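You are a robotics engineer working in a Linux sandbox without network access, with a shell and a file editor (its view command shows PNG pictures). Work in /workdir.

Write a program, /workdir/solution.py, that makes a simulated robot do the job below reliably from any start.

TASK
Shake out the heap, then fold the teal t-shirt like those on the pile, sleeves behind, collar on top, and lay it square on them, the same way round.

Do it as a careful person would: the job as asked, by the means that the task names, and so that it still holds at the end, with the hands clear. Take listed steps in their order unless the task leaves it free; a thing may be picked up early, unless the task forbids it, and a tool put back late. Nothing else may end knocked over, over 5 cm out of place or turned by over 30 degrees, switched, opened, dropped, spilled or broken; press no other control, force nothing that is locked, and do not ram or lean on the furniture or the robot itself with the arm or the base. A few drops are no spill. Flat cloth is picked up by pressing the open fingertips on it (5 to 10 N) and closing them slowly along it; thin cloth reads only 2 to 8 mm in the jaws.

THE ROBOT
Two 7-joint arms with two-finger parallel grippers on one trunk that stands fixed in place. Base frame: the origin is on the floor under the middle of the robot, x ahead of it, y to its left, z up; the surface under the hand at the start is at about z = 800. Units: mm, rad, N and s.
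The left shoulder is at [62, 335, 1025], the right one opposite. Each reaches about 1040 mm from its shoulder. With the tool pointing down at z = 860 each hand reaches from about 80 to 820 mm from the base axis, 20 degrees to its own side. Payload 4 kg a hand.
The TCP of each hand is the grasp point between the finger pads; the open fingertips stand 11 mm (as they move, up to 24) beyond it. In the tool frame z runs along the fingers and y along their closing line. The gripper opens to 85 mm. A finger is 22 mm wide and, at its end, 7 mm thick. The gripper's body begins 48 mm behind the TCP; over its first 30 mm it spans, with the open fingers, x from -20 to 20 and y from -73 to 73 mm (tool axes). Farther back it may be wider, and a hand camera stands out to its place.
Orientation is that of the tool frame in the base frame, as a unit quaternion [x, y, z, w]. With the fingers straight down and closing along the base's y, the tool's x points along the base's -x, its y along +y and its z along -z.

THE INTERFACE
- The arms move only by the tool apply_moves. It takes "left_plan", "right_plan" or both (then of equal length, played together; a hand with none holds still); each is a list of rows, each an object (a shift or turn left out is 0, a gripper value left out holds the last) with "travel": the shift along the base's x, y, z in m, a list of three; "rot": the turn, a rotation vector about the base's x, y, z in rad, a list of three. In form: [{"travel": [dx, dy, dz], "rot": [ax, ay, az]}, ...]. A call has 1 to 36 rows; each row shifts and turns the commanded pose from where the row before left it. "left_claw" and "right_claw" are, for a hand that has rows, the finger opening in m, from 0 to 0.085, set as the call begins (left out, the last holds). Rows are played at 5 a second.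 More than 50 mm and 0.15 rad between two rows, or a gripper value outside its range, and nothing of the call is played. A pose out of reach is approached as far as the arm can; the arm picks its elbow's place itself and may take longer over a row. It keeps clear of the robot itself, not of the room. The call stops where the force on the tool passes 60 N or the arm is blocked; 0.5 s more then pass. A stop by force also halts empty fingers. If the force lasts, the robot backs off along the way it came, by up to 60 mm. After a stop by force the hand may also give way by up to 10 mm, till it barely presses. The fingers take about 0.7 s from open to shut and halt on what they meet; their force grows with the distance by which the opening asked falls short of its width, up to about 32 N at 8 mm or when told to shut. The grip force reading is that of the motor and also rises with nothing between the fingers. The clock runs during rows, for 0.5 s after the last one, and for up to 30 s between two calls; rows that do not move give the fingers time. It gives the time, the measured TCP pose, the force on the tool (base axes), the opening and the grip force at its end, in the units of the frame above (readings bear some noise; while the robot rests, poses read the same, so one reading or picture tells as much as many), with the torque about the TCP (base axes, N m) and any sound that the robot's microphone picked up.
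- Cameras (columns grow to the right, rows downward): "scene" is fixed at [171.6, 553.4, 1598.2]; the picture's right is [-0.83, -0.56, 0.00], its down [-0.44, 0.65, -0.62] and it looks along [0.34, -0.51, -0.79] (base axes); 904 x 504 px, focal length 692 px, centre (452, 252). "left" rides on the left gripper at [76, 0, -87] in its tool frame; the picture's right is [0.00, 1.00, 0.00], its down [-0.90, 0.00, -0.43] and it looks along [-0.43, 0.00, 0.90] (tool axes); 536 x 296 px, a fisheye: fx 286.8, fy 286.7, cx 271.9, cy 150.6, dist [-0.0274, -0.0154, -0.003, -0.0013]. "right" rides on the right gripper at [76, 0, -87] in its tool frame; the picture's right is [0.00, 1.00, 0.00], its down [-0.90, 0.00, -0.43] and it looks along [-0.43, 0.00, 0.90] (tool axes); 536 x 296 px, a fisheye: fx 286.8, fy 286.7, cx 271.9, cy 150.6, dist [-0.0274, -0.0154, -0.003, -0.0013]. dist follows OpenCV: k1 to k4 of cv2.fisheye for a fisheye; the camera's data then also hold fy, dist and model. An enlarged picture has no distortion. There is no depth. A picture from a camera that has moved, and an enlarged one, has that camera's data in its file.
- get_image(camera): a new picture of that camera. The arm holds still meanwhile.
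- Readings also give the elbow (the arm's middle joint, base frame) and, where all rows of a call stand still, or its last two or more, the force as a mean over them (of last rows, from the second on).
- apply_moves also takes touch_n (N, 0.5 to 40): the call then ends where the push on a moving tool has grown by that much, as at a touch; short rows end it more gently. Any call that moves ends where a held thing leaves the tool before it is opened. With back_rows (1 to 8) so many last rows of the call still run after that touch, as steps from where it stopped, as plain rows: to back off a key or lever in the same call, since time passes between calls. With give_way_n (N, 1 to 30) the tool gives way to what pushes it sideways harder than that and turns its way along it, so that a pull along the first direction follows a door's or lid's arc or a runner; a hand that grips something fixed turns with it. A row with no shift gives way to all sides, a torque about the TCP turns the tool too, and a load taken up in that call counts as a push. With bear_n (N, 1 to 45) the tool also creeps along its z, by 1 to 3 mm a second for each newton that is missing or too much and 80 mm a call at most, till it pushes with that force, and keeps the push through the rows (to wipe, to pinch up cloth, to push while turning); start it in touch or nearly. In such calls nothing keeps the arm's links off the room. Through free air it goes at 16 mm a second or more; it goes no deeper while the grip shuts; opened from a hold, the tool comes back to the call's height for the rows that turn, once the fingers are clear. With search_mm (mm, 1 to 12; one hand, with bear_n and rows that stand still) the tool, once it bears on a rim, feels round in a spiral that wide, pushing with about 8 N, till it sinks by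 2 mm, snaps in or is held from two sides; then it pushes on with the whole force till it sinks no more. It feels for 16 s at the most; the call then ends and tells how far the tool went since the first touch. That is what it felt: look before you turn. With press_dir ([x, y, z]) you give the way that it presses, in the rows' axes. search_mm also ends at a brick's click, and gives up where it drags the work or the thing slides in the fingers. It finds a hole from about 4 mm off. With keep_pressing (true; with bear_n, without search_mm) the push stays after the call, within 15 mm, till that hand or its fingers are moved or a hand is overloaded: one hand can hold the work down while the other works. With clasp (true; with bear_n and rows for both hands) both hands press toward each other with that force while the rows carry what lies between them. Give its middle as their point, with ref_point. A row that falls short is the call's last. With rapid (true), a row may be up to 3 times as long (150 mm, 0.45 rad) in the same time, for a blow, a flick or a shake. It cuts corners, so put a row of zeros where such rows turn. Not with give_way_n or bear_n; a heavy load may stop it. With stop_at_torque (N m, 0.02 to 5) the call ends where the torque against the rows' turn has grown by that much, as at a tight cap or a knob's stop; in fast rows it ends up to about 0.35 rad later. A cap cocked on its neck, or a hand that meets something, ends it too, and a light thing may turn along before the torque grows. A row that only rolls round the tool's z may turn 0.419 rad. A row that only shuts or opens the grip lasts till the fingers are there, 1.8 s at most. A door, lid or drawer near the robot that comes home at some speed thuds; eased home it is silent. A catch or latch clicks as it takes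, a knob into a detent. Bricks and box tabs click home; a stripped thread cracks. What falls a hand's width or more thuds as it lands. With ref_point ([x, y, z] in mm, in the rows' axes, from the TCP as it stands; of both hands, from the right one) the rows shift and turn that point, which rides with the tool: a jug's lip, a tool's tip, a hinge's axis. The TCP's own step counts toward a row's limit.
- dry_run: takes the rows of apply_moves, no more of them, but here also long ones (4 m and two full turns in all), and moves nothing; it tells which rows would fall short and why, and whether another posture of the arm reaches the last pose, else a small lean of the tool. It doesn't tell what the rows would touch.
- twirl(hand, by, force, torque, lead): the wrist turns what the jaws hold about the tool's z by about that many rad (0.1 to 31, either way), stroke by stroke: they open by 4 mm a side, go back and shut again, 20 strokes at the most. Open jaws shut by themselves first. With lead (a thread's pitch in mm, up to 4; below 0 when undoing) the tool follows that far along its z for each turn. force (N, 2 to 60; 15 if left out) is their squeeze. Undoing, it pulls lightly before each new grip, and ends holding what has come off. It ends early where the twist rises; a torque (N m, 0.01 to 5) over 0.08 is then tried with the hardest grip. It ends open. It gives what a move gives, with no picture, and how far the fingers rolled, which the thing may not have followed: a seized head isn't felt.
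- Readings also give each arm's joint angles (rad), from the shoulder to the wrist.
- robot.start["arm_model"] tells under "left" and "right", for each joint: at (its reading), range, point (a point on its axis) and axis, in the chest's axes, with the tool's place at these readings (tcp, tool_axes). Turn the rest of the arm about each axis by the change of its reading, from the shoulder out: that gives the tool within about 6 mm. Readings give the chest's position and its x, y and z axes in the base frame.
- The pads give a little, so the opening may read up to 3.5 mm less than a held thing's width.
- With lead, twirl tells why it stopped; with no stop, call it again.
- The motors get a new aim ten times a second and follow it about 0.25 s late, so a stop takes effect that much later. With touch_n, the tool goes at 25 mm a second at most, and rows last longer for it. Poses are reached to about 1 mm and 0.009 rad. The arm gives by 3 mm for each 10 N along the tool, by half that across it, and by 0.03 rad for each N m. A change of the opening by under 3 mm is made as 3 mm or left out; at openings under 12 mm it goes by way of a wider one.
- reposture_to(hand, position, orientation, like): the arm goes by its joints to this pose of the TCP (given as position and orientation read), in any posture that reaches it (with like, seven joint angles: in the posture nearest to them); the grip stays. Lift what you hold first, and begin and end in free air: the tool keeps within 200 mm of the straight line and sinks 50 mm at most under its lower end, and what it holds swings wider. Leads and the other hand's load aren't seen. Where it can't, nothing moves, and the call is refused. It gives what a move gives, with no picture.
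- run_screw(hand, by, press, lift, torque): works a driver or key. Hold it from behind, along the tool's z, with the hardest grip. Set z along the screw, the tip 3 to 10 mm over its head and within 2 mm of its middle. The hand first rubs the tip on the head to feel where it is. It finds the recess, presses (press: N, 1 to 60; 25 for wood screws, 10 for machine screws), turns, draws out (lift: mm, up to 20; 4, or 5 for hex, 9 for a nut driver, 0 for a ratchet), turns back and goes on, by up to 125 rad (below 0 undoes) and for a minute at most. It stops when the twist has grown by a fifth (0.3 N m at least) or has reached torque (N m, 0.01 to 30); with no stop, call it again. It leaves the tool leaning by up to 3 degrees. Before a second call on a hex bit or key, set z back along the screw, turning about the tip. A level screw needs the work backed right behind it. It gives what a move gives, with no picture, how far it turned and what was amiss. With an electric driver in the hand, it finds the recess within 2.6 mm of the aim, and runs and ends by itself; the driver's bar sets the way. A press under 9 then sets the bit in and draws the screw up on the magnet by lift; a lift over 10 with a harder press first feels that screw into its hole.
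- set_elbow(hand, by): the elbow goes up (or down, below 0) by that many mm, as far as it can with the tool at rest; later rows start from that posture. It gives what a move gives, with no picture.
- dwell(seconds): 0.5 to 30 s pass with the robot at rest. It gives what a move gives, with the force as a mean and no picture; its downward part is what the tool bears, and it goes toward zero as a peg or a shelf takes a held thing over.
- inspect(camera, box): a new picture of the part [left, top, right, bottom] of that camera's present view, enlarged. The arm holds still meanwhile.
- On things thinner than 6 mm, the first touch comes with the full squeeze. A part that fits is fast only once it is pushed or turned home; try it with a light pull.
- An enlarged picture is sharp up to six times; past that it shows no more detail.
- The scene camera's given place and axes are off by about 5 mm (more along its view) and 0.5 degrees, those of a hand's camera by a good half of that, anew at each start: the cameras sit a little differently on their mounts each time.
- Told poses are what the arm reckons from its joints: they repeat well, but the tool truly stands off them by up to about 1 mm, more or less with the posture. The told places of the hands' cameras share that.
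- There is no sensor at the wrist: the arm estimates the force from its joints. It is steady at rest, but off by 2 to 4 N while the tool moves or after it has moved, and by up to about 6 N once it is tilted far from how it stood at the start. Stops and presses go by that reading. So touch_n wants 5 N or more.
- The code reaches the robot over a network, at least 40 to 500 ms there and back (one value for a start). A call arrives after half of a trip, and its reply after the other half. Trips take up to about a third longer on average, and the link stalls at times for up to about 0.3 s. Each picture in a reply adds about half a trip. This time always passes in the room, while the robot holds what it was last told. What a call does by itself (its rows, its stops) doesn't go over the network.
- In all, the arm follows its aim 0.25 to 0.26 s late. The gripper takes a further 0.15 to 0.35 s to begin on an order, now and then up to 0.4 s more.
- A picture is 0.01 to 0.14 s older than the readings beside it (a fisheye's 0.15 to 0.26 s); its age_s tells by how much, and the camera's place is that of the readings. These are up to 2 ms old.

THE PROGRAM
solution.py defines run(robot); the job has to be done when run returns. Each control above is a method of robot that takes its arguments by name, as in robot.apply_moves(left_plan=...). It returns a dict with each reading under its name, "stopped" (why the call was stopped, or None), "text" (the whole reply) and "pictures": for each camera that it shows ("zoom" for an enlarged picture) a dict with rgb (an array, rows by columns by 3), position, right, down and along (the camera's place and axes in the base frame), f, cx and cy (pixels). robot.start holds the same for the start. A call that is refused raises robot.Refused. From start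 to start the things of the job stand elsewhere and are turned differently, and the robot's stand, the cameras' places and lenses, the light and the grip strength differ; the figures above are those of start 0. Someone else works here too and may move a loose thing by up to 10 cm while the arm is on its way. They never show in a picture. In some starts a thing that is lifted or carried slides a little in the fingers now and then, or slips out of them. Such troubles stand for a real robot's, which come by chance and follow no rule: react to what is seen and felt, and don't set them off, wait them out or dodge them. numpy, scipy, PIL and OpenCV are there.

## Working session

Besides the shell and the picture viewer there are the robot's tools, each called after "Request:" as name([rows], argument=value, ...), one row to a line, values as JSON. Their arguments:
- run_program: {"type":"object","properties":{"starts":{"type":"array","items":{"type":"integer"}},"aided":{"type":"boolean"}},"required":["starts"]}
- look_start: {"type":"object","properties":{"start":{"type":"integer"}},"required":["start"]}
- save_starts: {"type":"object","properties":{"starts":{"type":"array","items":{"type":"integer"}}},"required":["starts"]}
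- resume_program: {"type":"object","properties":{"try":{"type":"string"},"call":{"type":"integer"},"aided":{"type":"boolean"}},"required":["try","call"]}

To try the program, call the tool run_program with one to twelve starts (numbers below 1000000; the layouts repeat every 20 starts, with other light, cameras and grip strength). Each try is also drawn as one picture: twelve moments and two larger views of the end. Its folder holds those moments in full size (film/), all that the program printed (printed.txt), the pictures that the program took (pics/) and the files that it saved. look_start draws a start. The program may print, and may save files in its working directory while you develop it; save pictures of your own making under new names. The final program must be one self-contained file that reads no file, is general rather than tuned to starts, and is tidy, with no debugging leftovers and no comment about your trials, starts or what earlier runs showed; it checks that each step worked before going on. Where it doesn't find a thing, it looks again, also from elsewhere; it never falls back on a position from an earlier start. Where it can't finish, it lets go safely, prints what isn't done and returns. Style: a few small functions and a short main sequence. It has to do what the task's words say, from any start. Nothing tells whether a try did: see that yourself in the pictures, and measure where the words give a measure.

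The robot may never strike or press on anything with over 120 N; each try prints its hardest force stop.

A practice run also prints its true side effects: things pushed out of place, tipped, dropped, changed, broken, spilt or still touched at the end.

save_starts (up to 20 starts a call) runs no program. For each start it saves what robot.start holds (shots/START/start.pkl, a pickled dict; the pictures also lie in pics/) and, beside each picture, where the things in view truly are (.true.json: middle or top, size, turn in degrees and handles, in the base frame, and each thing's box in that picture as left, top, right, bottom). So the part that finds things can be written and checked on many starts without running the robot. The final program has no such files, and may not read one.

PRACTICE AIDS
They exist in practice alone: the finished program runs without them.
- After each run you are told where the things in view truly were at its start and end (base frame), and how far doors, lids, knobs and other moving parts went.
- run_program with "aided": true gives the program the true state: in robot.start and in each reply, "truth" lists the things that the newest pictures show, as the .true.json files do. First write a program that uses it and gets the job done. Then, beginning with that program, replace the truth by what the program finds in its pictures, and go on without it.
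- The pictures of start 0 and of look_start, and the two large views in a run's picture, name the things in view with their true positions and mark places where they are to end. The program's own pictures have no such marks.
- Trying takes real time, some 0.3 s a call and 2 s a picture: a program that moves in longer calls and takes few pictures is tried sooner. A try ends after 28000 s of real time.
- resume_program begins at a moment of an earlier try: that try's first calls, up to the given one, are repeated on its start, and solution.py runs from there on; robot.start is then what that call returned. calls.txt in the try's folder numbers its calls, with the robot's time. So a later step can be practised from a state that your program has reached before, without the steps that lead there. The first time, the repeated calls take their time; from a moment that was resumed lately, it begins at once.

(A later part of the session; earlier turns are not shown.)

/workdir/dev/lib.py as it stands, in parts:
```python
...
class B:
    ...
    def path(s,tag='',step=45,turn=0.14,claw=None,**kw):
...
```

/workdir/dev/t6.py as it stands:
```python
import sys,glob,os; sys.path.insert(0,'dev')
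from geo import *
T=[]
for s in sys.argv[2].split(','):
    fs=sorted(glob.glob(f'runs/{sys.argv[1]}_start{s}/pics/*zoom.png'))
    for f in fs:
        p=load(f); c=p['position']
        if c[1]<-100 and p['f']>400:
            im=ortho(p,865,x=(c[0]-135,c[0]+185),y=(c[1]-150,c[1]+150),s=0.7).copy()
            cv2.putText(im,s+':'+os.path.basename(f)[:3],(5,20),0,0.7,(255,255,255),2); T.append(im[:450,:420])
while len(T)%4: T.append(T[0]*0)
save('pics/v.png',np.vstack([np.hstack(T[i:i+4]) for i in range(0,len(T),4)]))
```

```bash
cd /workdir && for s in 0 1 2 3 4 5 6 7 8 9 14 19; do echo "== $s"; grep -v '^#\|^      q\|TRUTH\|^  \|^Trace\|^$' runs/014_start$s/log.txt | cut -c1-150; done; python dev/t6.py 014 1,3,4,5,6,7,8,19
```

```text
== 0
0 {'cap': 400, 'scoop': 56, 'wipe': 0, 'opening': 40, 'bite': 28, 'force': 7}
FIT 28900 False 0.207 [405. 140. 190.]
OP shake_out right 8.4
SPAN 249 3.7
SPAN 445 3.1
SPAN 470 2.5
STRETCHED 510
FIT 89460 False 0.625 [561. 276. 141.]
CREASED 0.965 [599. 289. 141.   0. 124.]
OP spread 278 2.8 2.5
FIT 131640 False 0.921 [521.  81. 267.]
OP spread 308 3.1 2.5
FIT 129524 False 0.909 [509.  68. 268.]
OP spread 308 3.1 2.5
FIT 123296 False 0.867 [546.  65. 272.]
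CREASED 0.886 [516.  84. 265.  88. 302.]
OP sleeve right [334.  77.] 2.8
SPAN 432 2.5
STRETCHED 499
FIT 129964 False 0.902 [701. 246. 363.]
OP hem [[400.0, 377.0], [412.0, 84.0]]
STRETCHED 314
FIT 129700 True 0.908 [475. 242. 178.]
OP spread 308 2.8 3.1
FIT 135576 True 0.948 [524.  73. 270.]
OP hem [[674.0, 388.0], [381.0, 386.0]]
STRETCHED 314
FIT 128944 False 0.901 [449. 200. 182.]
RuntimeError: time cap
== 1
1 {'cap': 400, 'scoop': 56, 'wipe': 0, 'opening': 50, 'bite': 36, 'force': 10}
FIT 28044 False 0.202 [395. 124. 190.]
OP shake_out right 3.6
SPAN 226 2.9
SPAN 455 2.9
STRETCHED 517
FIT 102040 False 0.696 [564. 275. 143.]
CREASED 0.946 [574. 276. 146.   0. 156.]
OP spread 308 2.9 2.9
FIT 135392 False 0.932 [530.  67. 269.]
OP spread 308 2.4 2.9
FIT 140004 False 0.959 [525.  73. 268.]
FOLD 1 [92. 92.] [228. 109.] 2.4 2.4
FIRST 0.951 [535.  72. 266. 360.  96.]
FOLD -1 [95. 99.] [244.  70.] 2.4 2.9
STRIP [516.  75. 267.] [435. 188.] 0.93
HEM [341. 334.] 4.1 1.9
BUNDLE [515.  90. 266.] [227. 199.] 0.903
PILE [[451.6, -162.1], 6.0, [226.6, 190.4], [441.8, -162.7], 840.9]
PICK 7.7 6.5 [[450.0, 201.0], [597.0, 199.0]]
LIFTED 6.7 6.0
CHECK [[-8.0, 25.0], [27.0, -12.0]] [246. 203.] 0.814 412.0 [-6. 18.]
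BAD the shirt is not square on the pile
RuntimeError: first check
== 2
2 {'cap': 400, 'scoop': 56, 'wipe': 25, 'opening': 40, 'bite': 28, 'force': 7}
FIT 28240 False 0.203 [401. 137. 190.]
OP shake_out right 8.5
SPAN 257 2.7
SPAN 424 3.1
SPAN 436 2.7
STRETCHED 494
FIT 76756 False 0.544 [561. 322. 142.]
CREASED 0.918 [674. 339. 131.   2.  63.]
OP sleeve left [619. 469.] 3.1
SPAN 453 3.7
STRETCHED 508
FIT 81616 False 0.568 [574. 258. 147.]
CREASED 0.915 [618. 277. 147.   4. 115.]
OP spread 268 3.1 2.4
FIT 129432 False 0.904 [511.  81. 265.]
OP spread 308 3.1 2.4
FIT 122196 False 0.862 [522.  73. 266.]
CREASED 0.913 [492.  85. 261. 169. 144.]
OP spread 248 3.1 2.7
FIT 115996 False 0.819 [517.  81. 268.]
CREASED 0.878 [464. 311. 105. 177.  94.]
OP sleeve left [672. 375.] 4.4
SPAN 466 2.4
STRETCHED 508
FIT 84396 False 0.587 [560. 178. 218.]
CREASED 0.932 [599. 163. 216.  -2. 114.]
OP spread 268 2.4 2.4
FIT 131132 True 0.923 [536.  88. 277.]
OP hem [[640.0, 419.0], [356.0, 386.0]]
STRETCHED 313
FIT 130684 False 0.908 [463. 194. 185.]
OP hem [[744.0, 368.0], [762.0, 72.0]]
RuntimeError: time cap
== 3
3 {'cap': 400, 'scoop': 56, 'wipe': 25, 'opening': 50, 'bite': 36, 'force': 10}
FIT 28012 False 0.201 [394. 128. 190.]
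OP shake_out right 4.0
SPAN 226 3.2
SPAN 454 2.8
STRETCHED 507
FIT 87016 False 0.603 [558. 280. 142.]
CREASED 0.943 [591. 295. 144.   1. 125.]
OP spread 288 2.4 2.8
FIT 125108 False 0.883 [545.  67. 276.]
OP spread 308 2.4 2.0
FIT 129592 False 0.905 [493.  86. 263.]
OP spread 308 4.0 2.4
FIT 131924 False 0.915 [511.  67. 268.]
FOLD 1 [92. 92.] [220. 101.] 3.2 2.8
FIRST 0.915 [520.  71. 266. 358.  93.]
FOLD -1 [ 93. 102.] [93. 68.] 2.8 3.2
STRIP [502.  69. 268.] [435. 206.] 0.913
HEM [343. 337.] 3.6 3.2
BUNDLE [499.  81. 266.] [229. 211.] 0.924
PILE [[459.0, -213.3], -1.8, [227.0, 189.2], [449.1, -210.8], 836.7]
PICK 7.6 6.4 [[426.0, 203.0], [588.0, 189.0]]
LIFTED 7.2 6.0
CHECK [[2.0, 22.0], [31.0, -4.0]] [260. 206.] 0.854 8.0 [ 5. 10.]
BAD the shirt is not square on the pile
RuntimeError: first check
== 4
4 {'cap': 400, 'scoop': 56, 'wipe': 0, 'opening': 40, 'bite': 28, 'force': 7}
FIT 28280 False 0.203 [403. 141. 190.]
OP shake_out right 8.0
SPAN 250 3.4
SPAN 447 2.7
STRETCHED 471
FIT 77484 False 0.541 [552. 314. 140.]
CREASED 0.915 [664. 329. 130.   1.  60.]
OP sleeve left [619. 479.] 2.7
SPAN 446 3.4
STRETCHED 507
FIT 76848 False 0.545 [561. 142. 218.]
CREASED 0.883 [631. 248. 148.   1. 106.]
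OP sleeve right [516.  48.] 2.3
SPAN 414 2.3
STRETCHED 481
FIT 103736 False 0.726 [717. 225.   5.]
CREASED 0.945 [730. 230.   5.   2. -12.]
OP hem [[422.0, 341.0], [430.0, 59.0]]
STRETCHED 293
FIT 129696 False 0.905 [477. 240. 179.]
OP spread 308 2.3 2.3
FIT 137556 False 0.959 [521.  77. 269.]
FOLD 1 [92. 92.] [243.  99.] 2.3 2.7
FIRST 0.969 [530.  78. 267. 359.  94.]
FOLD -1 [93. 96.] [235.  74.] 2.3 1.9
STRIP [509.  80. 267.] [425. 197.] 0.918
HEM [331. 334.] 2.7 3.0
BUNDLE [511.  93. 267.] [228. 201.] 0.912
PILE [[461.1, -307.2], -5.4, [227.3, 188.6], [452.5, -305.2], 835.6]
PICK 3.0 5.3 [[439.0, 208.0], [594.0, 208.0]]
LIFTED 2.7 4.9
CHECK [[18.0, 40.0], [9.0, 11.0]] [254. 239.] 0.812 172.0 [26. -7.]
BAD the shirt is not square on the pile
RuntimeError: first check
== 5
5 {'cap': 400, 'scoop': 56, 'wipe': 0, 'opening': 50, 'bite': 36, 'force': 10}
FIT 27468 False 0.197 [394. 130. 190.]
OP shake_out right 6.3
SPAN 234 2.2
SPAN 468 3.0
STRETCHED 511
FIT 99988 False 0.647 [694. 240.   1.]
CREASED 0.945 [561. 284. 146.   2. 147.]
OP spread 308 2.2 3.0
FIT 139852 False 0.955 [533.  75. 266.]
FOLD 1 [92. 92.] [218. 103.] 3.0 2.2
FIRST 0.961 [544.  78. 263. 356.  95.]
FOLD -1 [91. 97.] [254.  77.] 3.3 2.2
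STRIP [526.  82. 265.] [433. 189.] 0.935
HEM [341. 336.] 4.1 3.7
BUNDLE [526.  92. 265.] [224. 188.] 0.912
PILE [[442.2, -217.9], -1.2, [225.6, 189.1], [431.5, -215.6], 843.1]
PICK 8.1 6.3 [[463.0, 202.0], [608.0, 193.0]]
LIFTED 7.0 5.9
CHECK [[-18.0, 19.0], [32.0, -7.0]] [240. 201.] 0.829 332.0 [-7. 20.]
BAD the shirt is not square on the pile
RuntimeError: first check
== 6
6 {'cap': 400, 'scoop': 56, 'wipe': 25, 'opening': 40, 'bite': 28, 'force': 7}
FIT 28432 False 0.204 [407. 139. 190.]
OP shake_out right 9.7
SPAN 219 3.6
SPAN 433 2.7
SPAN 456 2.7
STRETCHED 515
FIT 87312 False 0.607 [564. 284. 142.]
CREASED 0.946 [599. 296. 142.   0. 122.]
OP spread 268 3.1 2.7
FIT 131896 False 0.921 [517.  81. 266.]
OP spread 308 3.1 3.1
FIT 129408 False 0.907 [532.  73. 268.]
OP spread 308 3.1 2.7
FIT 129972 False 0.909 [512.  73. 266.]
FOLD 1 [92. 92.] [199.  91.] 2.3 2.3
FIRST 0.945 [529.  74. 267. 356.  88.]
FOLD -1 [96. 86.] [196.  89.] 2.7 2.3
STRIP [514.  79. 265.] [430. 210.] 0.852
HEM [337. 333.] 3.1 2.1
BUNDLE [519.  89. 269.] [230. 213.] 0.887
PILE [[462.5, -301.5], -1.2, [227.1, 188.2], [454.0, -300.1], 841.3]
PICK 6.1 4.8 [[443.0, 212.0], [599.0, 196.0]]
LIFTED 5.7 4.8
CHECK [[9.0, 17.0], [38.0, 16.0]] [275. 221.] 0.799 20.0 [ 8. -4.]
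BAD the shirt is not square on the pile
RuntimeError: first check
== 7
7 {'cap': 400, 'scoop': 56, 'wipe': 25, 'opening': 50, 'bite': 36, 'force': 10}
FIT 28768 False 0.207 [404. 140. 190.]
OP shake_out right 4.0
SPAN 239 3.1
SPAN 449 2.3
STRETCHED 509
FIT 77332 False 0.532 [561. 323. 142.]
CREASED 0.902 [679. 346. 131.   1.  59.]
OP sleeve left [620. 497.] 2.3
SPAN 475 3.1
STRETCHED 518
FIT 86936 False 0.607 [566. 269. 140.]
CREASED 0.938 [596. 275. 143.  -1. 131.]
OP spread 308 2.1 3.1
FIT 137156 False 0.935 [534.  79. 266.]
FOLD 1 [92. 92.] [212. 104.] 2.7 2.1
FIRST 0.947 [540.  80. 264. 357.  96.]
FOLD -1 [89. 95.] [249.  76.] 2.1 2.7
STRIP [530.  80. 266.] [433. 196.] 0.919
HEM [339. 334.] 2.7 3.1
BUNDLE [533.  94. 266.] [226. 198.] 0.911
PILE [[451.0, -215.0], 0.0, [224.0, 188.0], [442.6, -212.9], 842.8]
PICK 5.7 6.7 [[466.0, 203.0], [614.0, 199.0]]
LIFTED 5.7 6.3
CHECK [[-5.0, 19.0], [39.0, -3.0]] [258. 204.] 0.79 296.0 [-7. 10.]
BAD the shirt is not square on the pile
RuntimeError: first check
== 8
8 {'cap': 400, 'scoop': 56, 'wipe': 0, 'opening': 40, 'bite': 28, 'force': 7}
FIT 28696 False 0.206 [408. 133. 190.]
OP shake_out right 10.0
SPAN 212 4.0
SPAN 404 3.2
SPAN 437 2.4
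STRETCHED 490
FIT 94516 False 0.662 [557. 289. 140.]
CREASED 0.944 [581. 302. 137.   1. 132.]
OP spread 278 3.2 2.4
FIT 133996 False 0.932 [521.  73. 267.]
OP spread 308 3.2 2.8
FIT 134312 False 0.94 [523.  71. 269.]
FOLD 1 [92. 92.] [225.  97.] 2.4 2.4
FIRST 0.961 [536.  71. 270. 358.  88.]
FOLD -1 [94. 86.] [233.  92.] 2.4 3.2
STRIP [520.  71. 268.] [432. 191.] 0.927
HEM [338. 331.] 3.2 3.6
BUNDLE [522.  80. 271.] [230. 196.] 0.908
PILE [[463.5, -253.0], 0.0, [225.0, 188.0], [455.2, -252.0], 842.7]
PICK 6.4 4.8 [[444.0, 190.0], [591.0, 202.0]]
LIFTED 6.0 4.8
CHECK [[0.0, 27.0], [37.0, -1.0]] [262. 214.] 0.808 172.0 [ 0. 20.]
BAD the shirt is not square on the pile
RuntimeError: first check
== 9
9 {'cap': 400, 'scoop': 56, 'wipe': 0, 'opening': 50, 'bite': 36, 'force': 10}
FIT 28492 False 0.206 [400. 139. 190.]
OP shake_out right 8.4
SPAN 253 3.6
SPAN 418 2.4
SPAN 431 2.8
STRETCHED 492
FIT 79584 False 0.565 [573. 290. 137.]
CREASED 0.929 [685. 310. 123.  -3.  57.]
OP sleeve left [662. 432.] 3.2
SPAN 442 2.8
STRETCHED 503
FIT 73808 False 0.52 [596. 314. 131.]
CREASED 0.891 [704. 307. 123.  -8.  65.]
OP sleeve right [514. 184.] 2.4
SPAN 410 2.8
STRETCHED 502
FIT 83788 False 0.575 [551. 185. 230.]
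CREASED 0.926 [699. 346. 126.   2.  35.]
OP shake_out right 3.2
SPAN 288 2.8
SPAN 420 2.4
SPAN 433 2.4
STRETCHED 511
FIT 85972 True 0.612 [559. 290. 136.]
CREASED 0.925 [607. 301. 135.  -4. 112.]
RuntimeError: time cap
== 14
10 {'cap': 400, 'scoop': 56, 'wipe': 25, 'opening': 40, 'bite': 28, 'force': 7}
FIT 27060 False 0.194 [391. 126. 190.]
OP shake_out right 3.6
SPAN 229 2.4
SPAN 461 2.4
STRETCHED 502
FIT 86012 False 0.598 [549. 278. 142.]
CREASED 0.944 [590. 292. 142.   1. 123.]
OP spread 278 3.2 2.4
FIT 127536 False 0.896 [515.  78. 267.]
OP spread 308 3.2 2.4
FIT 128384 False 0.905 [515.  75. 267.]
OP spread 308 2.8 2.4
FIT 127680 False 0.902 [530.  70. 269.]
OP spread 308 3.2 2.4
FIT 127228 False 0.895 [512.  71. 267.]
OP hem [[385.0, 385.0], [667.0, 376.0]]
STRETCHED 318
FIT 131904 False 0.924 [432. 248. 177.]
OP hem [[750.0, 365.0], [741.0, 82.0]]
STRETCHED 293
FIT 133088 False 0.928 [444. 239. 177.]
OP shake_out left 4.0
SPAN 269 2.8
SPAN 437 2.4
SPAN 437 2.4
RuntimeError: time cap
== 19
11 {'cap': 400, 'scoop': 56, 'wipe': 25, 'opening': 50, 'bite': 36, 'force': 10}
FIT 28780 False 0.206 [403. 141. 190.]
OP shake_out right 8.4
SPAN 253 3.2
SPAN 401 2.4
SPAN 356 2.8
STRETCHED 466
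FIT 109000 False 0.766 [545. 296. 137.]
CREASED 0.963 [555. 302. 136.   4. 162.]
OP spread 308 2.4 2.8
FIT 136288 False 0.942 [533.  80. 268.]
FOLD 1 [92. 92.] [225.  92.] 3.2 2.4
FIRST 0.951 [545.  83. 266. 358.  85.]
FOLD -1 [102. 102.] [226.  51.] 2.4 2.8
STRIP [515.  85. 266.] [434. 207.] 0.913
HEM [342. 326.] 3.6 2.0
BUNDLE [519.  98. 267.] [233. 217.] 0.894
PILE [[441.5, -205.5], 0.0, [225.0, 189.0], [432.2, -205.4], 840.4]
PICK 6.0 5.6 [[442.0, 213.0], [609.0, 213.0]]
LIFTED 6.0 5.6
CHECK [[-6.0, 21.0], [33.0, 6.0]] [252. 216.] 0.835 160.0 [0. 9.]
BAD the shirt is not square on the pile
RuntimeError: first check
```

View /workdir/pics/v.png

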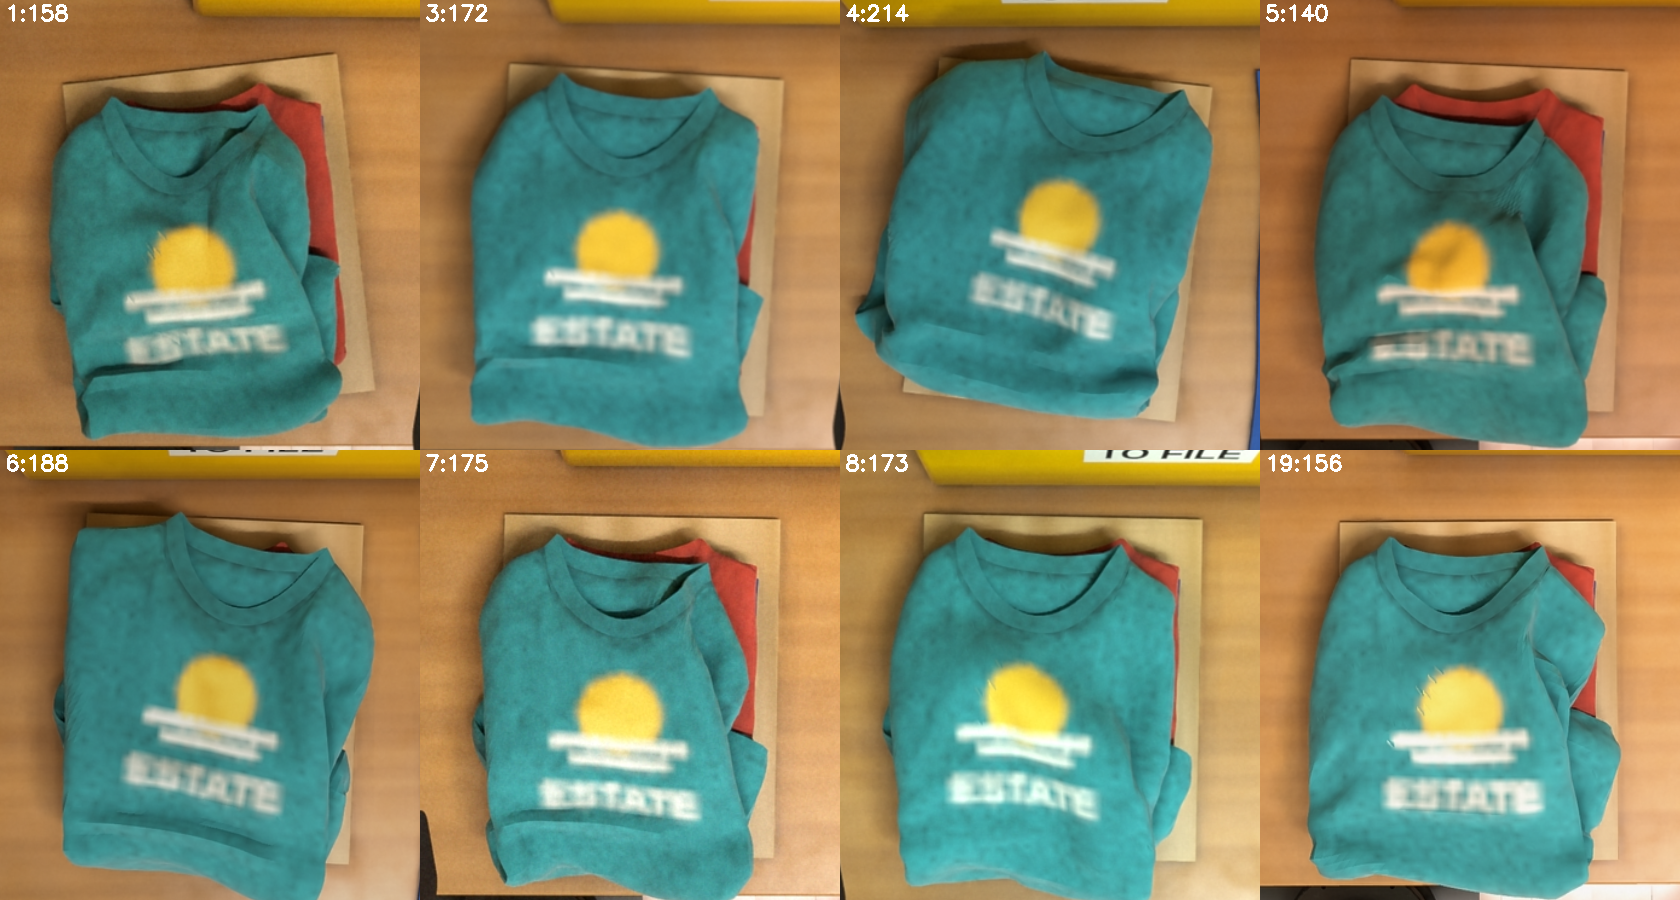

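```bash
cd /workdir && sed -n '/^# -* stacking/,/^def check_pile/p' dev/job012.py; sed -n '/^def fold_hem/,/^def check_pile/p' dev/job011.py; ls runs/014_start5 runs/014_start5/film runs/014_start5/pics | head -60; cat dev/geo.py
```

```text
# ---------------------------------------------------------------- stacking
def find_pile(arms):
    """The pile's top shirt, from two places."""
    for middle in (-250, -150, -350):
        pics = []
        for y in (middle + 70, middle - 70):
            arms.reach({"right": np.r_[LOOKOUT["right"][0], y, LOOKOUT["right"][2:]]}, 85)
            pics.append(arms.picture("right"))
        with suppress(Trouble):
            low, high = (see_pile(pics[0], z).sun[1] - see_pile(pics[1], z).sun[1] for z in (TABLE, TABLE + 50))
            views = [see_pile(pic, TABLE + 50 * low / (low - high)) for pic in pics]
            return Pile(*(np.mean(values, 0) for values in zip(*views)))
    raise Trouble("the pile is not in view")


def pick_up(arms, shirt, pose):
    """Take the folded shirt by its shoulders; gives the span of the grips and how far the collar lies beyond them."""
    pair = end_grips(shirt, pose, 1, -70, P["scoop"] / 2 - 4)[::-1]
    arms.scoop(dict(zip(HANDS, pair)), P["scoop"])
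    log("PICK", P["scoop"], arms.now["left_opening"], arms.now["right_opening"])
    left, right = (to_shirt(pose, spot + P["scoop"] / 2 * inward) for spot, inward in pair)
    arms.move({hand: [arms.pose(hand) + np.r_[-30 * heading(pose[2]), 75, 0, 0, 0]] for hand in HANDS})
    log("LIFTED", arms.now["left_opening"], arms.now["right_opening"])
    return np.linalg.norm(left - right), -(left[0] + right[0]) / 2


def lay_on_pile(arms, pile, length, span, collar):
    """Let the shirt hang, draw it over the pile from the near side, and stroke the collar flat on leaving."""
    def at(ahead, up):
        return *(pile.middle + turned((ahead, -4), pile.turn)), pile.top + up, pile.turn

    (x, y, z), _, turn = between(arms)
    hang, end = length - collar + 15, length / 2 - collar
    carry_pair(arms, span, [(x - 20, y + 80, z + 110, turn), (x - 40, y + 90, z + 220, turn)])
    debug_view(arms)
    carry_pair(arms, span, [(440, 60, pile.top + hang + 70, pile.turn), at(-length / 2 - 10, hang + 50)])
    debug_view(arms)
    carry_pair(arms, span, [at(end - (1 - share) * hang, 30 + height * (hang - 30))
                            for share, height in ((0, 1), (0.35, 0.78), (0.7, 0.45), (0.92, 0.15), (1, 0))], SLOW)
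    arms.press({hand: [STILL] * 6 for hand in HANDS}, 4)
    debug_view(arms)
    arms.move({hand: [raised(arms.pose(hand), 8)] for hand in HANDS})
    arms.stay(HANDS, 1, 30)
    arms.move({hand: [arms.pose(hand) + np.r_[P["wipe"] * heading(pile.turn), 0, 0, 0, 0]] for hand in HANDS}, 12)
    arms.let_go(HANDS, 30)


def check_pile(arms, pile):
def fold_hem(arms, shirt, pose):
    arms.pinch(dict(zip(HANDS, end_grips(shirt, pose, -1, -350, P["bite"] - P["op"] / 2))), P["op"])
    total = np.ptp(to_shirt(pose, shirt.edge)[:, 0])
    goal = total - 2 * P["length"] - 61
    lengths = {hand: goal - to_shirt(pose, arms.pose(hand)[:2])[0] for hand in HANDS}
    log("HEM", round(total), np.round(list(lengths.values())), arms.now["left_opening"], arms.now["right_opening"])
    fold_over(arms, heading(pose[2]), lengths, 16, 0.65)


def pick_bundle(arms, pose):
    for v in P["picks"]:
        shirt = look(arms); close_view(arms)
        pose = squared(shirt, pose, (-70, -160))
        log("EDGE", np.round(pose), np.round(side_edge(shirt, pose, 1, (-70, -160))))
        grips = end_grips(shirt, pose, 1, -70, v["inside"])[::-1]
        try: arms.pinch(dict(zip(HANDS, grips)), v["opening"], turn=-90, above=20, roll=v["roll"], force=v["force"], steps=v["steps"], follow=v["follow"])
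        except Trouble as why: log("PICK failed", why)
        log("PICK", v, arms.now["left_opening"], arms.now["right_opening"])
        low = {hand: arms.pose(hand) for hand in HANDS}
        arms.move({hand: [low[hand] + np.r_[-30 * heading(pose[2]), 75, 0, 0, 0]] for hand in HANDS})
        truth = [t for hand in HANDS for t in arms.call("get_image", camera=hand).get("truth", []) if "teal" in t["name"]]
        log("LIFTED", truth[0]["neck"][2], round(arms.pose("left")[2]), arms.now["left_opening"], arms.now["right_opening"])
        if truth[0]["neck"][2] > 842:
            held = [spot + v["opening"] * (0.25 + 0.25 * v["follow"]) * inward for spot, inward in grips]
            return np.ptp(to_shirt(pose, shirt.edge)[:, 0]), np.linalg.norm(held[0] - held[1]), -to_shirt(pose, np.mean(held, 0))[0]
        arms.move({hand: [low[hand] + np.r_[-25 * heading(pose[2]), 10, 0, 0, 0]] for hand in HANDS})
        arms.let_go(HANDS)
    raise RuntimeError("no pick")


def lay_on_pile(arms, length, span, reach, pile):
    centre, turn, top = pile
    log("BUNDLE", round(length), round(span), round(reach))
    (x, y, z), _, now = between(arms)
    at = lambda ahead, up: (*(centre + ahead * heading(turn)), top + up, turn)
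    carry_pair(arms, span, [(x - 20, y + 80, z + 110, now), (x - 40, y + 90, z + 220, now)])
    debug_view(arms)
    hang, end = length - reach + 15, length / 2 - reach
    carry_pair(arms, span, [(440, 60, top + hang + 70, turn), at(-length / 2 - 10, hang + 50)])
    debug_view(arms)
    carry_pair(arms, span, [at(end - (1 - share) * hang, 30 + height * (hang - 30)) for share, height in ((0, 1), (0.35, 0.78), (0.7, 0.45), (0.92, 0.15), (1, 0))], SLOW)
    arms.stay(HANDS, 6, bear_n=4, press_dir=[0, 0, -1])
    debug_view(arms)
    arms.move({hand: [raised(arms.pose(hand), 8)] for hand in HANDS})
    arms.stay(HANDS, 1, P["release"])
    if P["wipe"]:
        arms.move({hand: [arms.pose(hand) + np.r_[P["wipe"] * heading(turn), 0, 0, 0, 0]] for hand in HANDS}, 12)
    arms.let_go(HANDS, P["release"])


def put_down(arms):
    """Empty the hands over the table, whatever has gone wrong."""
    high = [hand for hand in HANDS if arms.holds(hand) and (arms.pose(hand)[2] > TABLE + 40 or arms.pose(hand)[1] < -20)]
    arms.let_go([hand for hand in HANDS if hand not in high[-1:]])
    if high:
        hang_and_drag(arms, high[-1])
        arms.let_go(high[-1:])


def fold_and_stack(arms):
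    shirt, pose = lay_flat(arms)
    close_view(arms)
    fold_side(arms, shirt, pose, 1, (94, 94))
    shirt = look(arms); close_view(arms)
    pose = shirt.polish(np.r_[pose, pose[2] + 90, 94])[:3]
    log("EDGE", np.round(pose), np.round(side_edge(shirt, pose, 1)), np.round(side_edge(shirt, pose, -1)))
    fold_side(arms, shirt, pose, -1, np.clip(189 - side_edge(shirt, pose, 1), 84, 104))
    shirt = look(arms); close_view(arms)
    pose = squared(shirt, pose, (-115, -350))
    log("EDGE", np.round(pose), np.round(side_edge(shirt, pose, 1)), np.round(side_edge(shirt, pose, -1)))
    fold_hem(arms, shirt, pose)
    pile = find_pile(arms)
    lay_on_pile(arms, *pick_bundle(arms, pose), pile)
    arms.reach({"left": LOOKOUT["left"], "right": np.r_[pile[0] - (22, 0), LOOKOUT["right"][2:]]}, 85)
    arms.picture("right", (168, 30, 368, 230))
    debug_view(arms)


def main(arms):
    unwind(arms)
    for attempt in range(3):
        try:
            return fold_and_stack(arms)
        except Trouble as why:
            log("TROUBLE", why)
            put_down(arms)
runs/014_start5:
calls.txt
film
film.png
log.txt
pics
printed.txt
solution.py

runs/014_start5/film:
00_0s.png
01_23s.png
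02_37s.png
03_55s.png
04_74s.png
05_96s.png
06_108s.png
07_131s.png
08_155s.png
09_184s.png
10_206s.png
11_232s.png

runs/014_start5/pics:
000_left.json
000_left.png
000_right.json
000_right.png
000_scene.json
000_scene.png
007_zoom.json
007_zoom.png
025_zoom.json
025_zoom.png
042_zoom.json
042_zoom.png
060_zoom.json
060_zoom.png
077_zoom.json
077_zoom.png
078_zoom.json
078_zoom.png
090_zoom.json
090_zoom.png
091_zoom.json
091_zoom.png
104_zoom.json
104_zoom.png
105_zoom.json
105_zoom.png
117_zoom.json
117_zoom.png
118_zoom.json
118_zoom.png
121_zoom.json
121_zoom.png
124_zoom.json
124_zoom.png
131_scene.json
131_scene.png
import numpy as np, cv2, json, pickle
def project(pic, P):
    d=np.asarray(P,float)-np.asarray(pic['position'])
    x,y,z=d@np.asarray(pic['right']),d@np.asarray(pic['down']),d@np.asarray(pic['along'])
    if pic.get('model')=='fisheye':
        r=np.hypot(x,y)+1e-9; t=np.arctan2(r,z); k=pic['dist']
        td=t*(1+k[0]*t**2+k[1]*t**4+k[2]*t**6+k[3]*t**8)
        td=np.where(t<1.3,td,50)
        return np.stack([pic['cx']+pic['f']*td*x/r,pic['cy']+pic['fy']*td*y/r],-1)
    z=np.where(z>1,z,1e-3)
    return np.stack([pic['cx']+pic['f']*x/z,pic['cy']+pic['f']*y/z],-1)
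def ray(pic,uv):
    uv=np.asarray(uv,float)
    x=(uv[...,0]-pic['cx'])/pic['f']; y=(uv[...,1]-pic['cy'])/pic.get('fy',pic['f'])
    if pic.get('model')=='fisheye':
        td=np.hypot(x,y)+1e-9; t=td.copy(); k=pic['dist']
        for _ in range(12): t=td/(1+k[0]*t**2+k[1]*t**4+k[2]*t**6+k[3]*t**8)
        x,y,z=np.sin(t)*x/td,np.sin(t)*y/td,np.cos(t)
    else: z=np.ones_like(x)
    d=x[...,None]*np.asarray(pic['right'])+y[...,None]*np.asarray(pic['down'])+z[...,None]*np.asarray(pic['along'])
    return d/np.linalg.norm(d,axis=-1,keepdims=True)
def onplane(pic,uv,z=800):
    d=ray(pic,uv); p=np.asarray(pic['position'])
    return p+d*((z-p[2])/d[...,2])[...,None]
def ortho(pic,z=800,x=(150,1000),y=(-800,800),s=1.0):
    X,Y=np.meshgrid(np.arange(x[1],x[0],-s),np.arange(y[1],y[0],-s),indexing='ij')
    uv=project(pic,np.stack([X,Y,np.full_like(X,z)],-1)).astype(np.float32)
    return cv2.remap(pic['rgb'],uv[...,0],uv[...,1],cv2.INTER_LINEAR)
def grid(im,x=(150,1000),y=(-800,800),s=1.0,step=100):
    im=im.copy()
    for gx in range(-2000,2000,step):
        r=int((x[1]-gx)/s)
        if 0<=r<im.shape[0]: cv2.line(im,(0,r),(im.shape[1],r),(255,255,255),1); cv2.putText(im,str(gx),(2,r-2),0,0.4,(255,255,0),1)
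    for gy in range(-2000,2000,step):
        c=int((y[1]-gy)/s)
        if 0<=c<im.shape[1]: cv2.line(im,(c,0),(c,im.shape[0]),(255,255,255),1); cv2.putText(im,str(gy),(c+2,12),0,0.4,(255,255,0),1)
    return im
def load(path):
    p=json.load(open(path.replace('.png','.json')))
    p={k:(np.array(v) if isinstance(v,list) else v) for k,v in p.items()}
    p['rgb']=cv2.imread(path)[...,::-1].copy(); return p
def save(name,im): cv2.imwrite(name,np.ascontiguousarray(im[...,::-1]))
def tri(pics,uvs):
    A=np.zeros((3,3));b=np.zeros(3)
    for p,u in zip(pics,uvs):
        d=ray(p,u);M=np.eye(3)-np.outer(d,d);A+=M;b+=M@p['position']
    return np.linalg.solve(A,b)
```

```bash
cd /workdir && python - <<'E'
import sys,glob,os; sys.path.insert(0,'dev')
from geo import *
T=[]
for s in (1,3,4,5,6,7,8,19):
    f=sorted(glob.glob(f'runs/014_start{s}/pics/*scene.png'))[-1]
    im=cv2.imread(f); print(f,im.shape)
    im=im[100:504,250:750].copy(); cv2.putText(im,str(s),(5,20),0,0.7,(255,255,255),2); T.append(im)
cv2.imwrite('pics/v2.png',np.vstack([np.hstack(T[i:i+4]) for i in (0,4)]))
E
```

```text
runs/014_start1/pics/149_scene.png (504, 904, 3)
runs/014_start3/pics/162_scene.png (504, 904, 3)
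runs/014_start4/pics/206_scene.png (504, 904, 3)
runs/014_start5/pics/131_scene.png (504, 904, 3)
runs/014_start6/pics/178_scene.png (504, 904, 3)
runs/014_start7/pics/165_scene.png (504, 904, 3)
runs/014_start8/pics/164_scene.png (504, 904, 3)
runs/014_start19/pics/146_scene.png (504, 904, 3)
```

View /workdir/pics/v2.png

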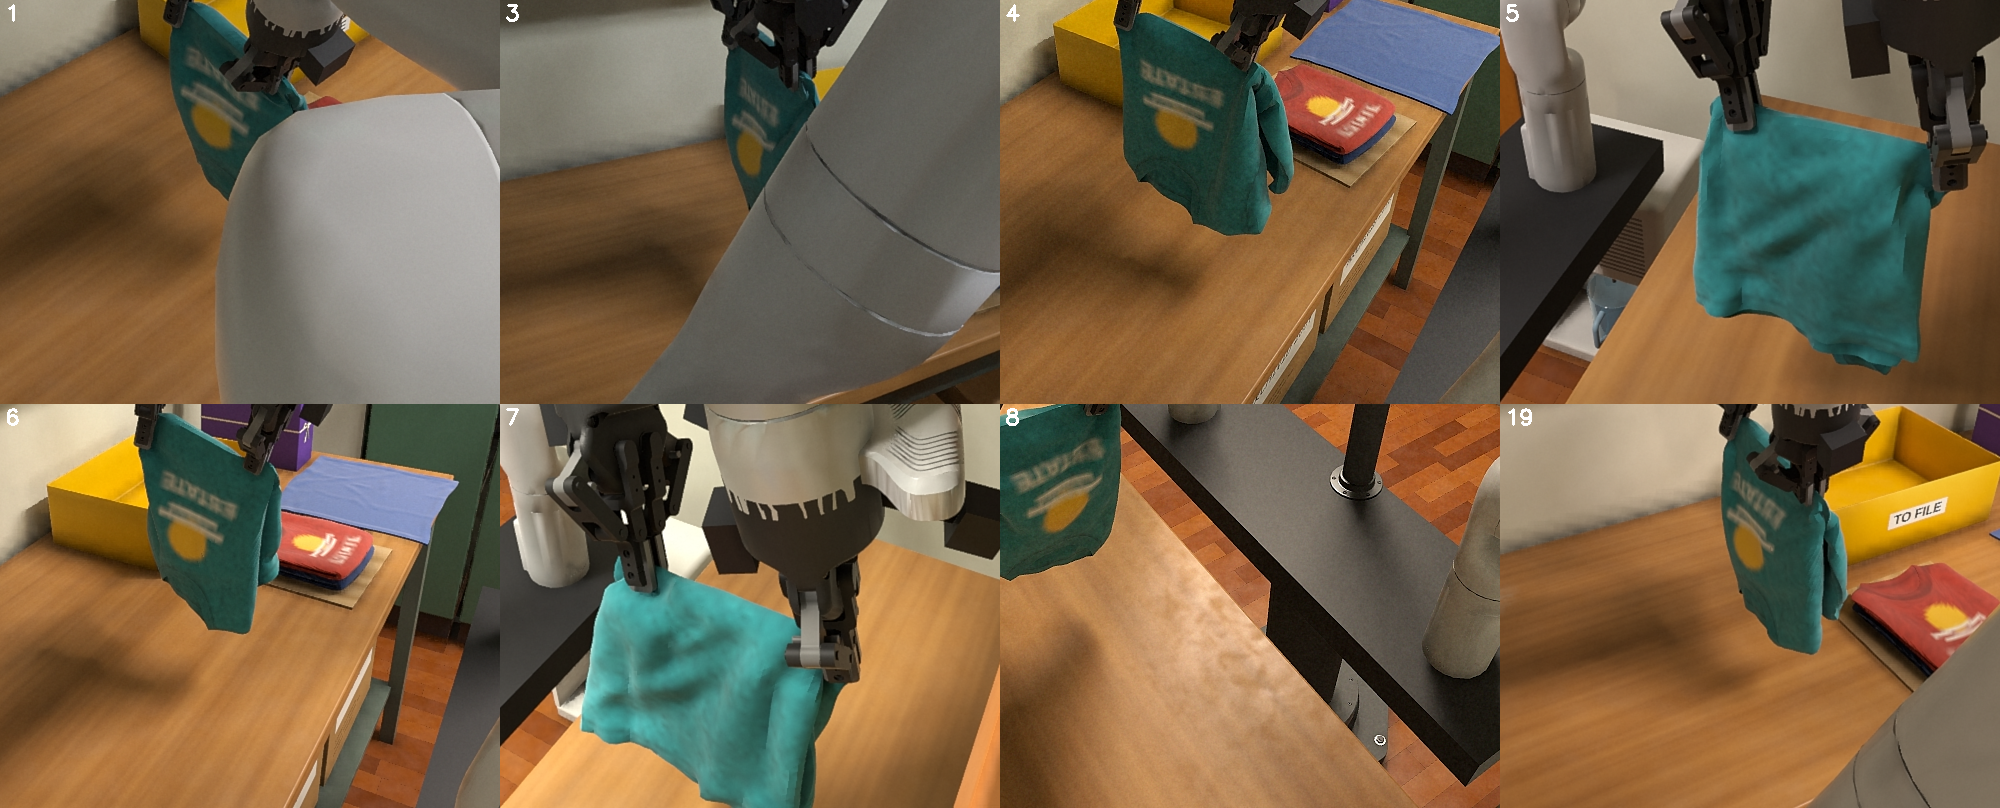

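```bash
cd /workdir && cat dev/tops.py; python dev/tops.py 014 0,14,3,6,2 2.6 3 7
```

```text
import sys,glob,os; sys.path.insert(0,'dev')
from geo import *
run,ss,sc,skip,n=sys.argv[1],sys.argv[2].split(','),float(sys.argv[3]),int(sys.argv[4]),int(sys.argv[5])
R=[]
for s in ss:
    fs=sorted(glob.glob(f'runs/{run}_start{s}/pics/*zoom.png'))[skip:skip+n]
    T=[]
    for f in fs:
        im=ortho(load(f),805,x=(270,800),y=(-100,580),s=sc).copy()
        cv2.putText(im,s+':'+os.path.basename(f)[:3],(5,15),0,0.5,(255,255,255),1); T.append(im)
    while len(T)<n: T.append(T[0]*0)
    R.append(np.hstack(T))
save('pics/v.png',np.vstack(R))
```

View /workdir/pics/v.png

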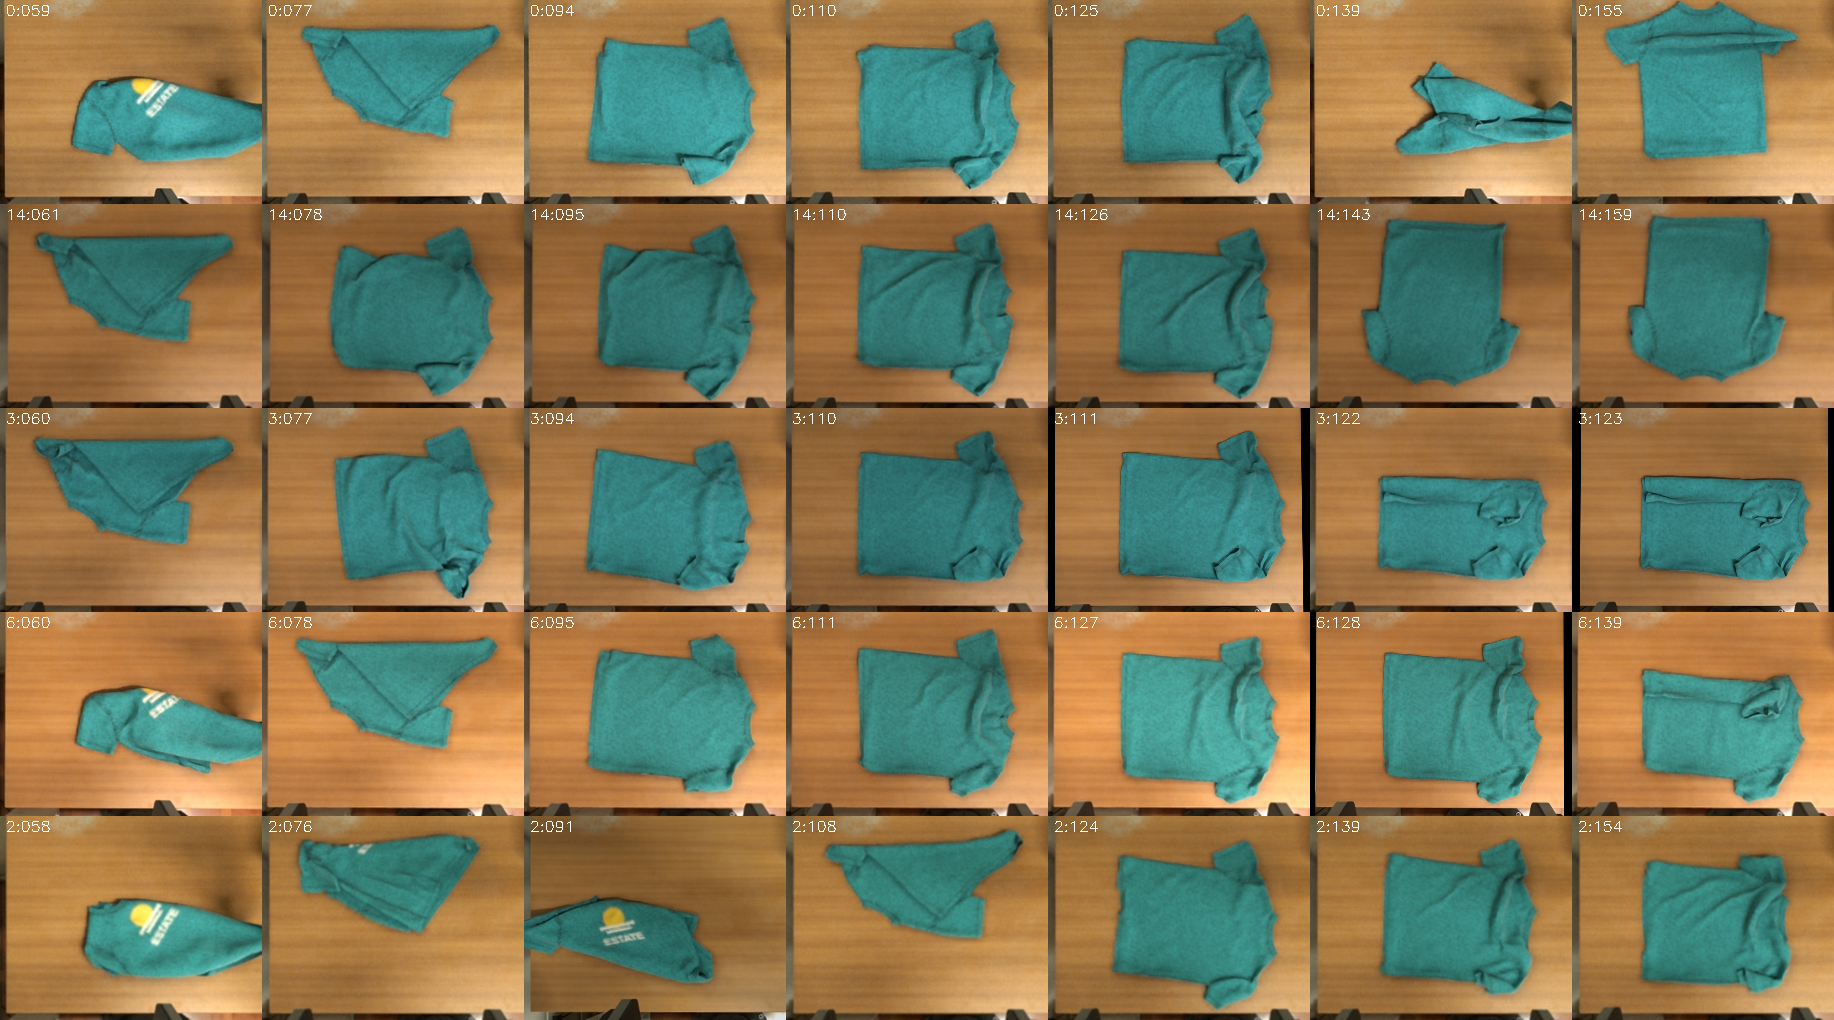

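```bash
cd /workdir && for r in 010 011 012 014; do echo "== $r"; for s in runs/${r}_start*; do echo -n "${s##*start}: "; grep '^FIT\|^OP\|^FOLD 1' $s/log.txt | awk '/^OP/{op=$2; if(op=="spread") op="S"$3; next} /^FOLD/{printf "FOLD "; next} /^FIT/{ if(op!="") printf "%s:%s%s ", op, $4, ($3=="True"?"^":""); op=""}'; echo; done; done; diff <(sed -n '/^def spread/,/^def improve/p' dev/job012.py) <(sed -n '/^def spread/,/^def improve/p' dev/job.py) | head -40; sed -n '/^def tilts/,/^def carrying/p' dev/mot012.py
```

```text
== 010
0: shake_out:0.631 corners:0.773^ corners:0.629 shake_out:0.668 corners:0.711 corners:0.691 
1: shake_out:0.618 corners:0.903^ corners:0.812 corners:0.811 corners:0.914 S:0.951 FOLD 
11: shake_out:0.601 corners:0.73^ corners:0.707 shake_out:0.401 shake_out:0.551 corners:0.55 
13: shake_out:0.604 corners:0.768^ corners:0.707 shake_out:0.719 corners:0.869^ corners:0.948 S:0.97 FOLD 
14: shake_out:0.606 corners:0.764^ corners:0.674 shake_out:0.728^ corners:0.864 corners:0.971 S:0.95 FOLD 
2: shake_out:0.552 corners:0.583 corners:0.67^ shake_out:0.637^ corners:0.762 corners:0.576 
3: shake_out:0.596 corners:0.696^ corners:0.627 shake_out:0.621 corners:0.679^ corners:0.583 
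4: shake_out:0.629 corners:0.685^ corners:0.601 shake_out:0.527 corners:0.688^ corners:0.703 shake_out:0.732 
5: shake_out:0.623 corners:0.785^ corners:0.748 shake_out:0.576 corners:0.655^ corners:0.563 
6: shake_out:0.601 corners:0.716^ corners:0.713^ shake_out:0.604 corners:0.735^ corners:0.712 
7: shake_out:0.627 corners:0.759^ corners:0.461 shake_out:0.585 corners:0.664^ 
8: shake_out:0.548 corners:0.652 corners:0.86^ corners:0.9 S:0.943 FOLD 
== 011
0: shake_out:0.635 S:0.931 S:0.96 FOLD 
1: shake_out:0.662 S:0.908 S:0.938 FOLD 
11: shake_out:0.605 corners:0.663^ shake_out:0.756 corners:0.908^ shake_out:0.649^ corners:0.863 
13: shake_out:0.531^ corners:0.494 shake_out:0.505 corners:0.566 shake_out:0.499 corners:0.583 
14: shake_out:0.541 corners:0.586^ shake_out:0.785 corners:0.914^ shake_out:0.915^ shake_out:0.914^ 
2: shake_out:0.552 corners:0.687^ shake_out:0.53 corners:0.563 S:0.639^ shake_out:0.641^ shake_out:0.639^ 
3: shake_out:0.593 corners:0.717^ shake_out:0.592 corners:0.568 shake_out:0.528 corners:0.695 
4: shake_out:0.618 S:0.942 FOLD 
5: shake_out:0.622 S:0.939 FOLD 
6: shake_out:0.53 corners:0.586 S:0.929 S:0.939 FOLD 
7: shake_out:0.622 S:0.951 FOLD 
8: shake_out:0.716 S:0.945 FOLD shake_out:0.63 corners:0.811^ corners:0.805 
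== 012
10: shake_out:0.622 S288:0.957 FOLD 
11: shake_out:0.523 shake_out:0.609 S278:0.94 FOLD 
12: shake_out:0.464 shake_out:0.625 S278:0.954 FOLD 
13: shake_out:0.595 S258:0.884 S308:0.941 FOLD 
15: shake_out:0.519 shake_out:0.617 S288:0.944 FOLD 
16: shake_out:0.631 S288:0.943 FOLD 
17: shake_out:0.716^ S308:0.95^ hem:0.94 S308:0.95 FOLD 
18: shake_out:0.735 S308:0.947 FOLD 
19: shake_out:0.681^ S308:0.905^ shake_out:0.657 hem:0.91^ S308:0.97^ 
2: shake_out:0.723^ S308:0.945^ hem:0.894 S308:0.933 S308:0.924 shake_out:0.627 
3: shake_out:0.542 shake_out:0.555 
9: shake_out:0.559^ 
== 014
0: shake_out:0.625 S278:0.921 S308:0.909 S308:0.867 sleeve:0.902 hem:0.908^ S308:0.948^ hem:0.901 
1: shake_out:0.696 S308:0.932 S308:0.959 FOLD 
14: shake_out:0.598 S278:0.896 S308:0.905 S308:0.902 S308:0.895 hem:0.924 hem:0.928 
19: shake_out:0.766 S308:0.942 FOLD 
2: shake_out:0.544 sleeve:0.568 S268:0.904 S308:0.862 S248:0.819 sleeve:0.587 S268:0.923^ hem:0.908 
3: shake_out:0.603 S288:0.883 S308:0.905 S308:0.915 FOLD 
4: shake_out:0.541 sleeve:0.545 sleeve:0.726 hem:0.905 S308:0.959 FOLD 
5: shake_out:0.647 S308:0.955 FOLD 
6: shake_out:0.607 S268:0.921 S308:0.907 S308:0.909 FOLD 
7: shake_out:0.532 sleeve:0.607 S308:0.935 FOLD 
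8: shake_out:0.662 S278:0.932 S308:0.94 FOLD 
9: shake_out:0.565 sleeve:0.52 sleeve:0.575 shake_out:0.612^ 
7,8c7,8
<     carry_pair(arms, span, [(490, 310, 1240, 45), (525, 420, 1170, 90)], 60)
<     carry_pair(arms, span, [(525, 240, 960, 90), (525, 110, 840, 90), (525, 60, 808, 90)])
---
>     carry_pair(arms, span, [(490, 300, 1240, 45), (525, 405, 1170, 90)], 60)
>     carry_pair(arms, span, [(525, 225, 960, 90), (525, 95, 840, 90), (525, 45, 808, 90)])
12,208c12
< def open_grips(shirt, pose):
<     """Grips on the hem and on the shoulders, as far as the shirt lies flat or with just one crease."""
<     if shirt.overlap(pose) < 0.87:
<         pose = shirt.fit_creased()
<         log("CREASED", round(shirt.overlap(pose), 3), np.round(pose))
<         if shirt.overlap(pose) < 0.9:
<             return None, None
<     return hem_grips(shirt, pose), shoulder_grips(shirt, pose)
< 
< 
< def lay_flat(arms):
<     """Work on the shirt till it lies flat on its face with the collar to the right."""
<     shake_out(arms, look(arms))
<     spreads = 0
<     for _ in range(7):
<         shirt = look(arms)
<         pose = shirt.fit_flat()
<         log("FIT", int(shirt.area), shirt.face_up, round(shirt.overlap(pose), 3), np.round(pose))
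<         if shirt.overlap(pose) > 0.945 - 0.01 * spreads and not shirt.face_up and abs(wrap(pose[2] + 90)) < 8:
<             return shirt, pose
<         hem, shoulders = open_grips(shirt, pose)
<         if hem and (not shoulders or shirt.face_up and lands_on_face(shirt, hem)):
<             log("OP hem", np.round([g[0] for g in hem]).tolist())
<             pinch_pair(arms, hem, 0)
<             shake_and_lay(arms, 450)
<             spreads = 0
<         elif shoulders and spreads < 3:
<             spread(arms, *shoulders)
<             spreads += 1
<         else:
<             break
<     raise Trouble("the shirt does not lie flat")
< 
def tilts(hand, tips, most):
    """Tilts in the order of preference: of two hands, the nearer one leans back from the other."""
    gap = sum(np.subtract(tip[:2], tips[hand][:2]) for tip in tips.values())
    return sorted(range(0, most + 1, 2), key=lambda tilt: abs(tilt - 26 * max(unit(gap)[0], 0)))


def carrying(hand, places):
```

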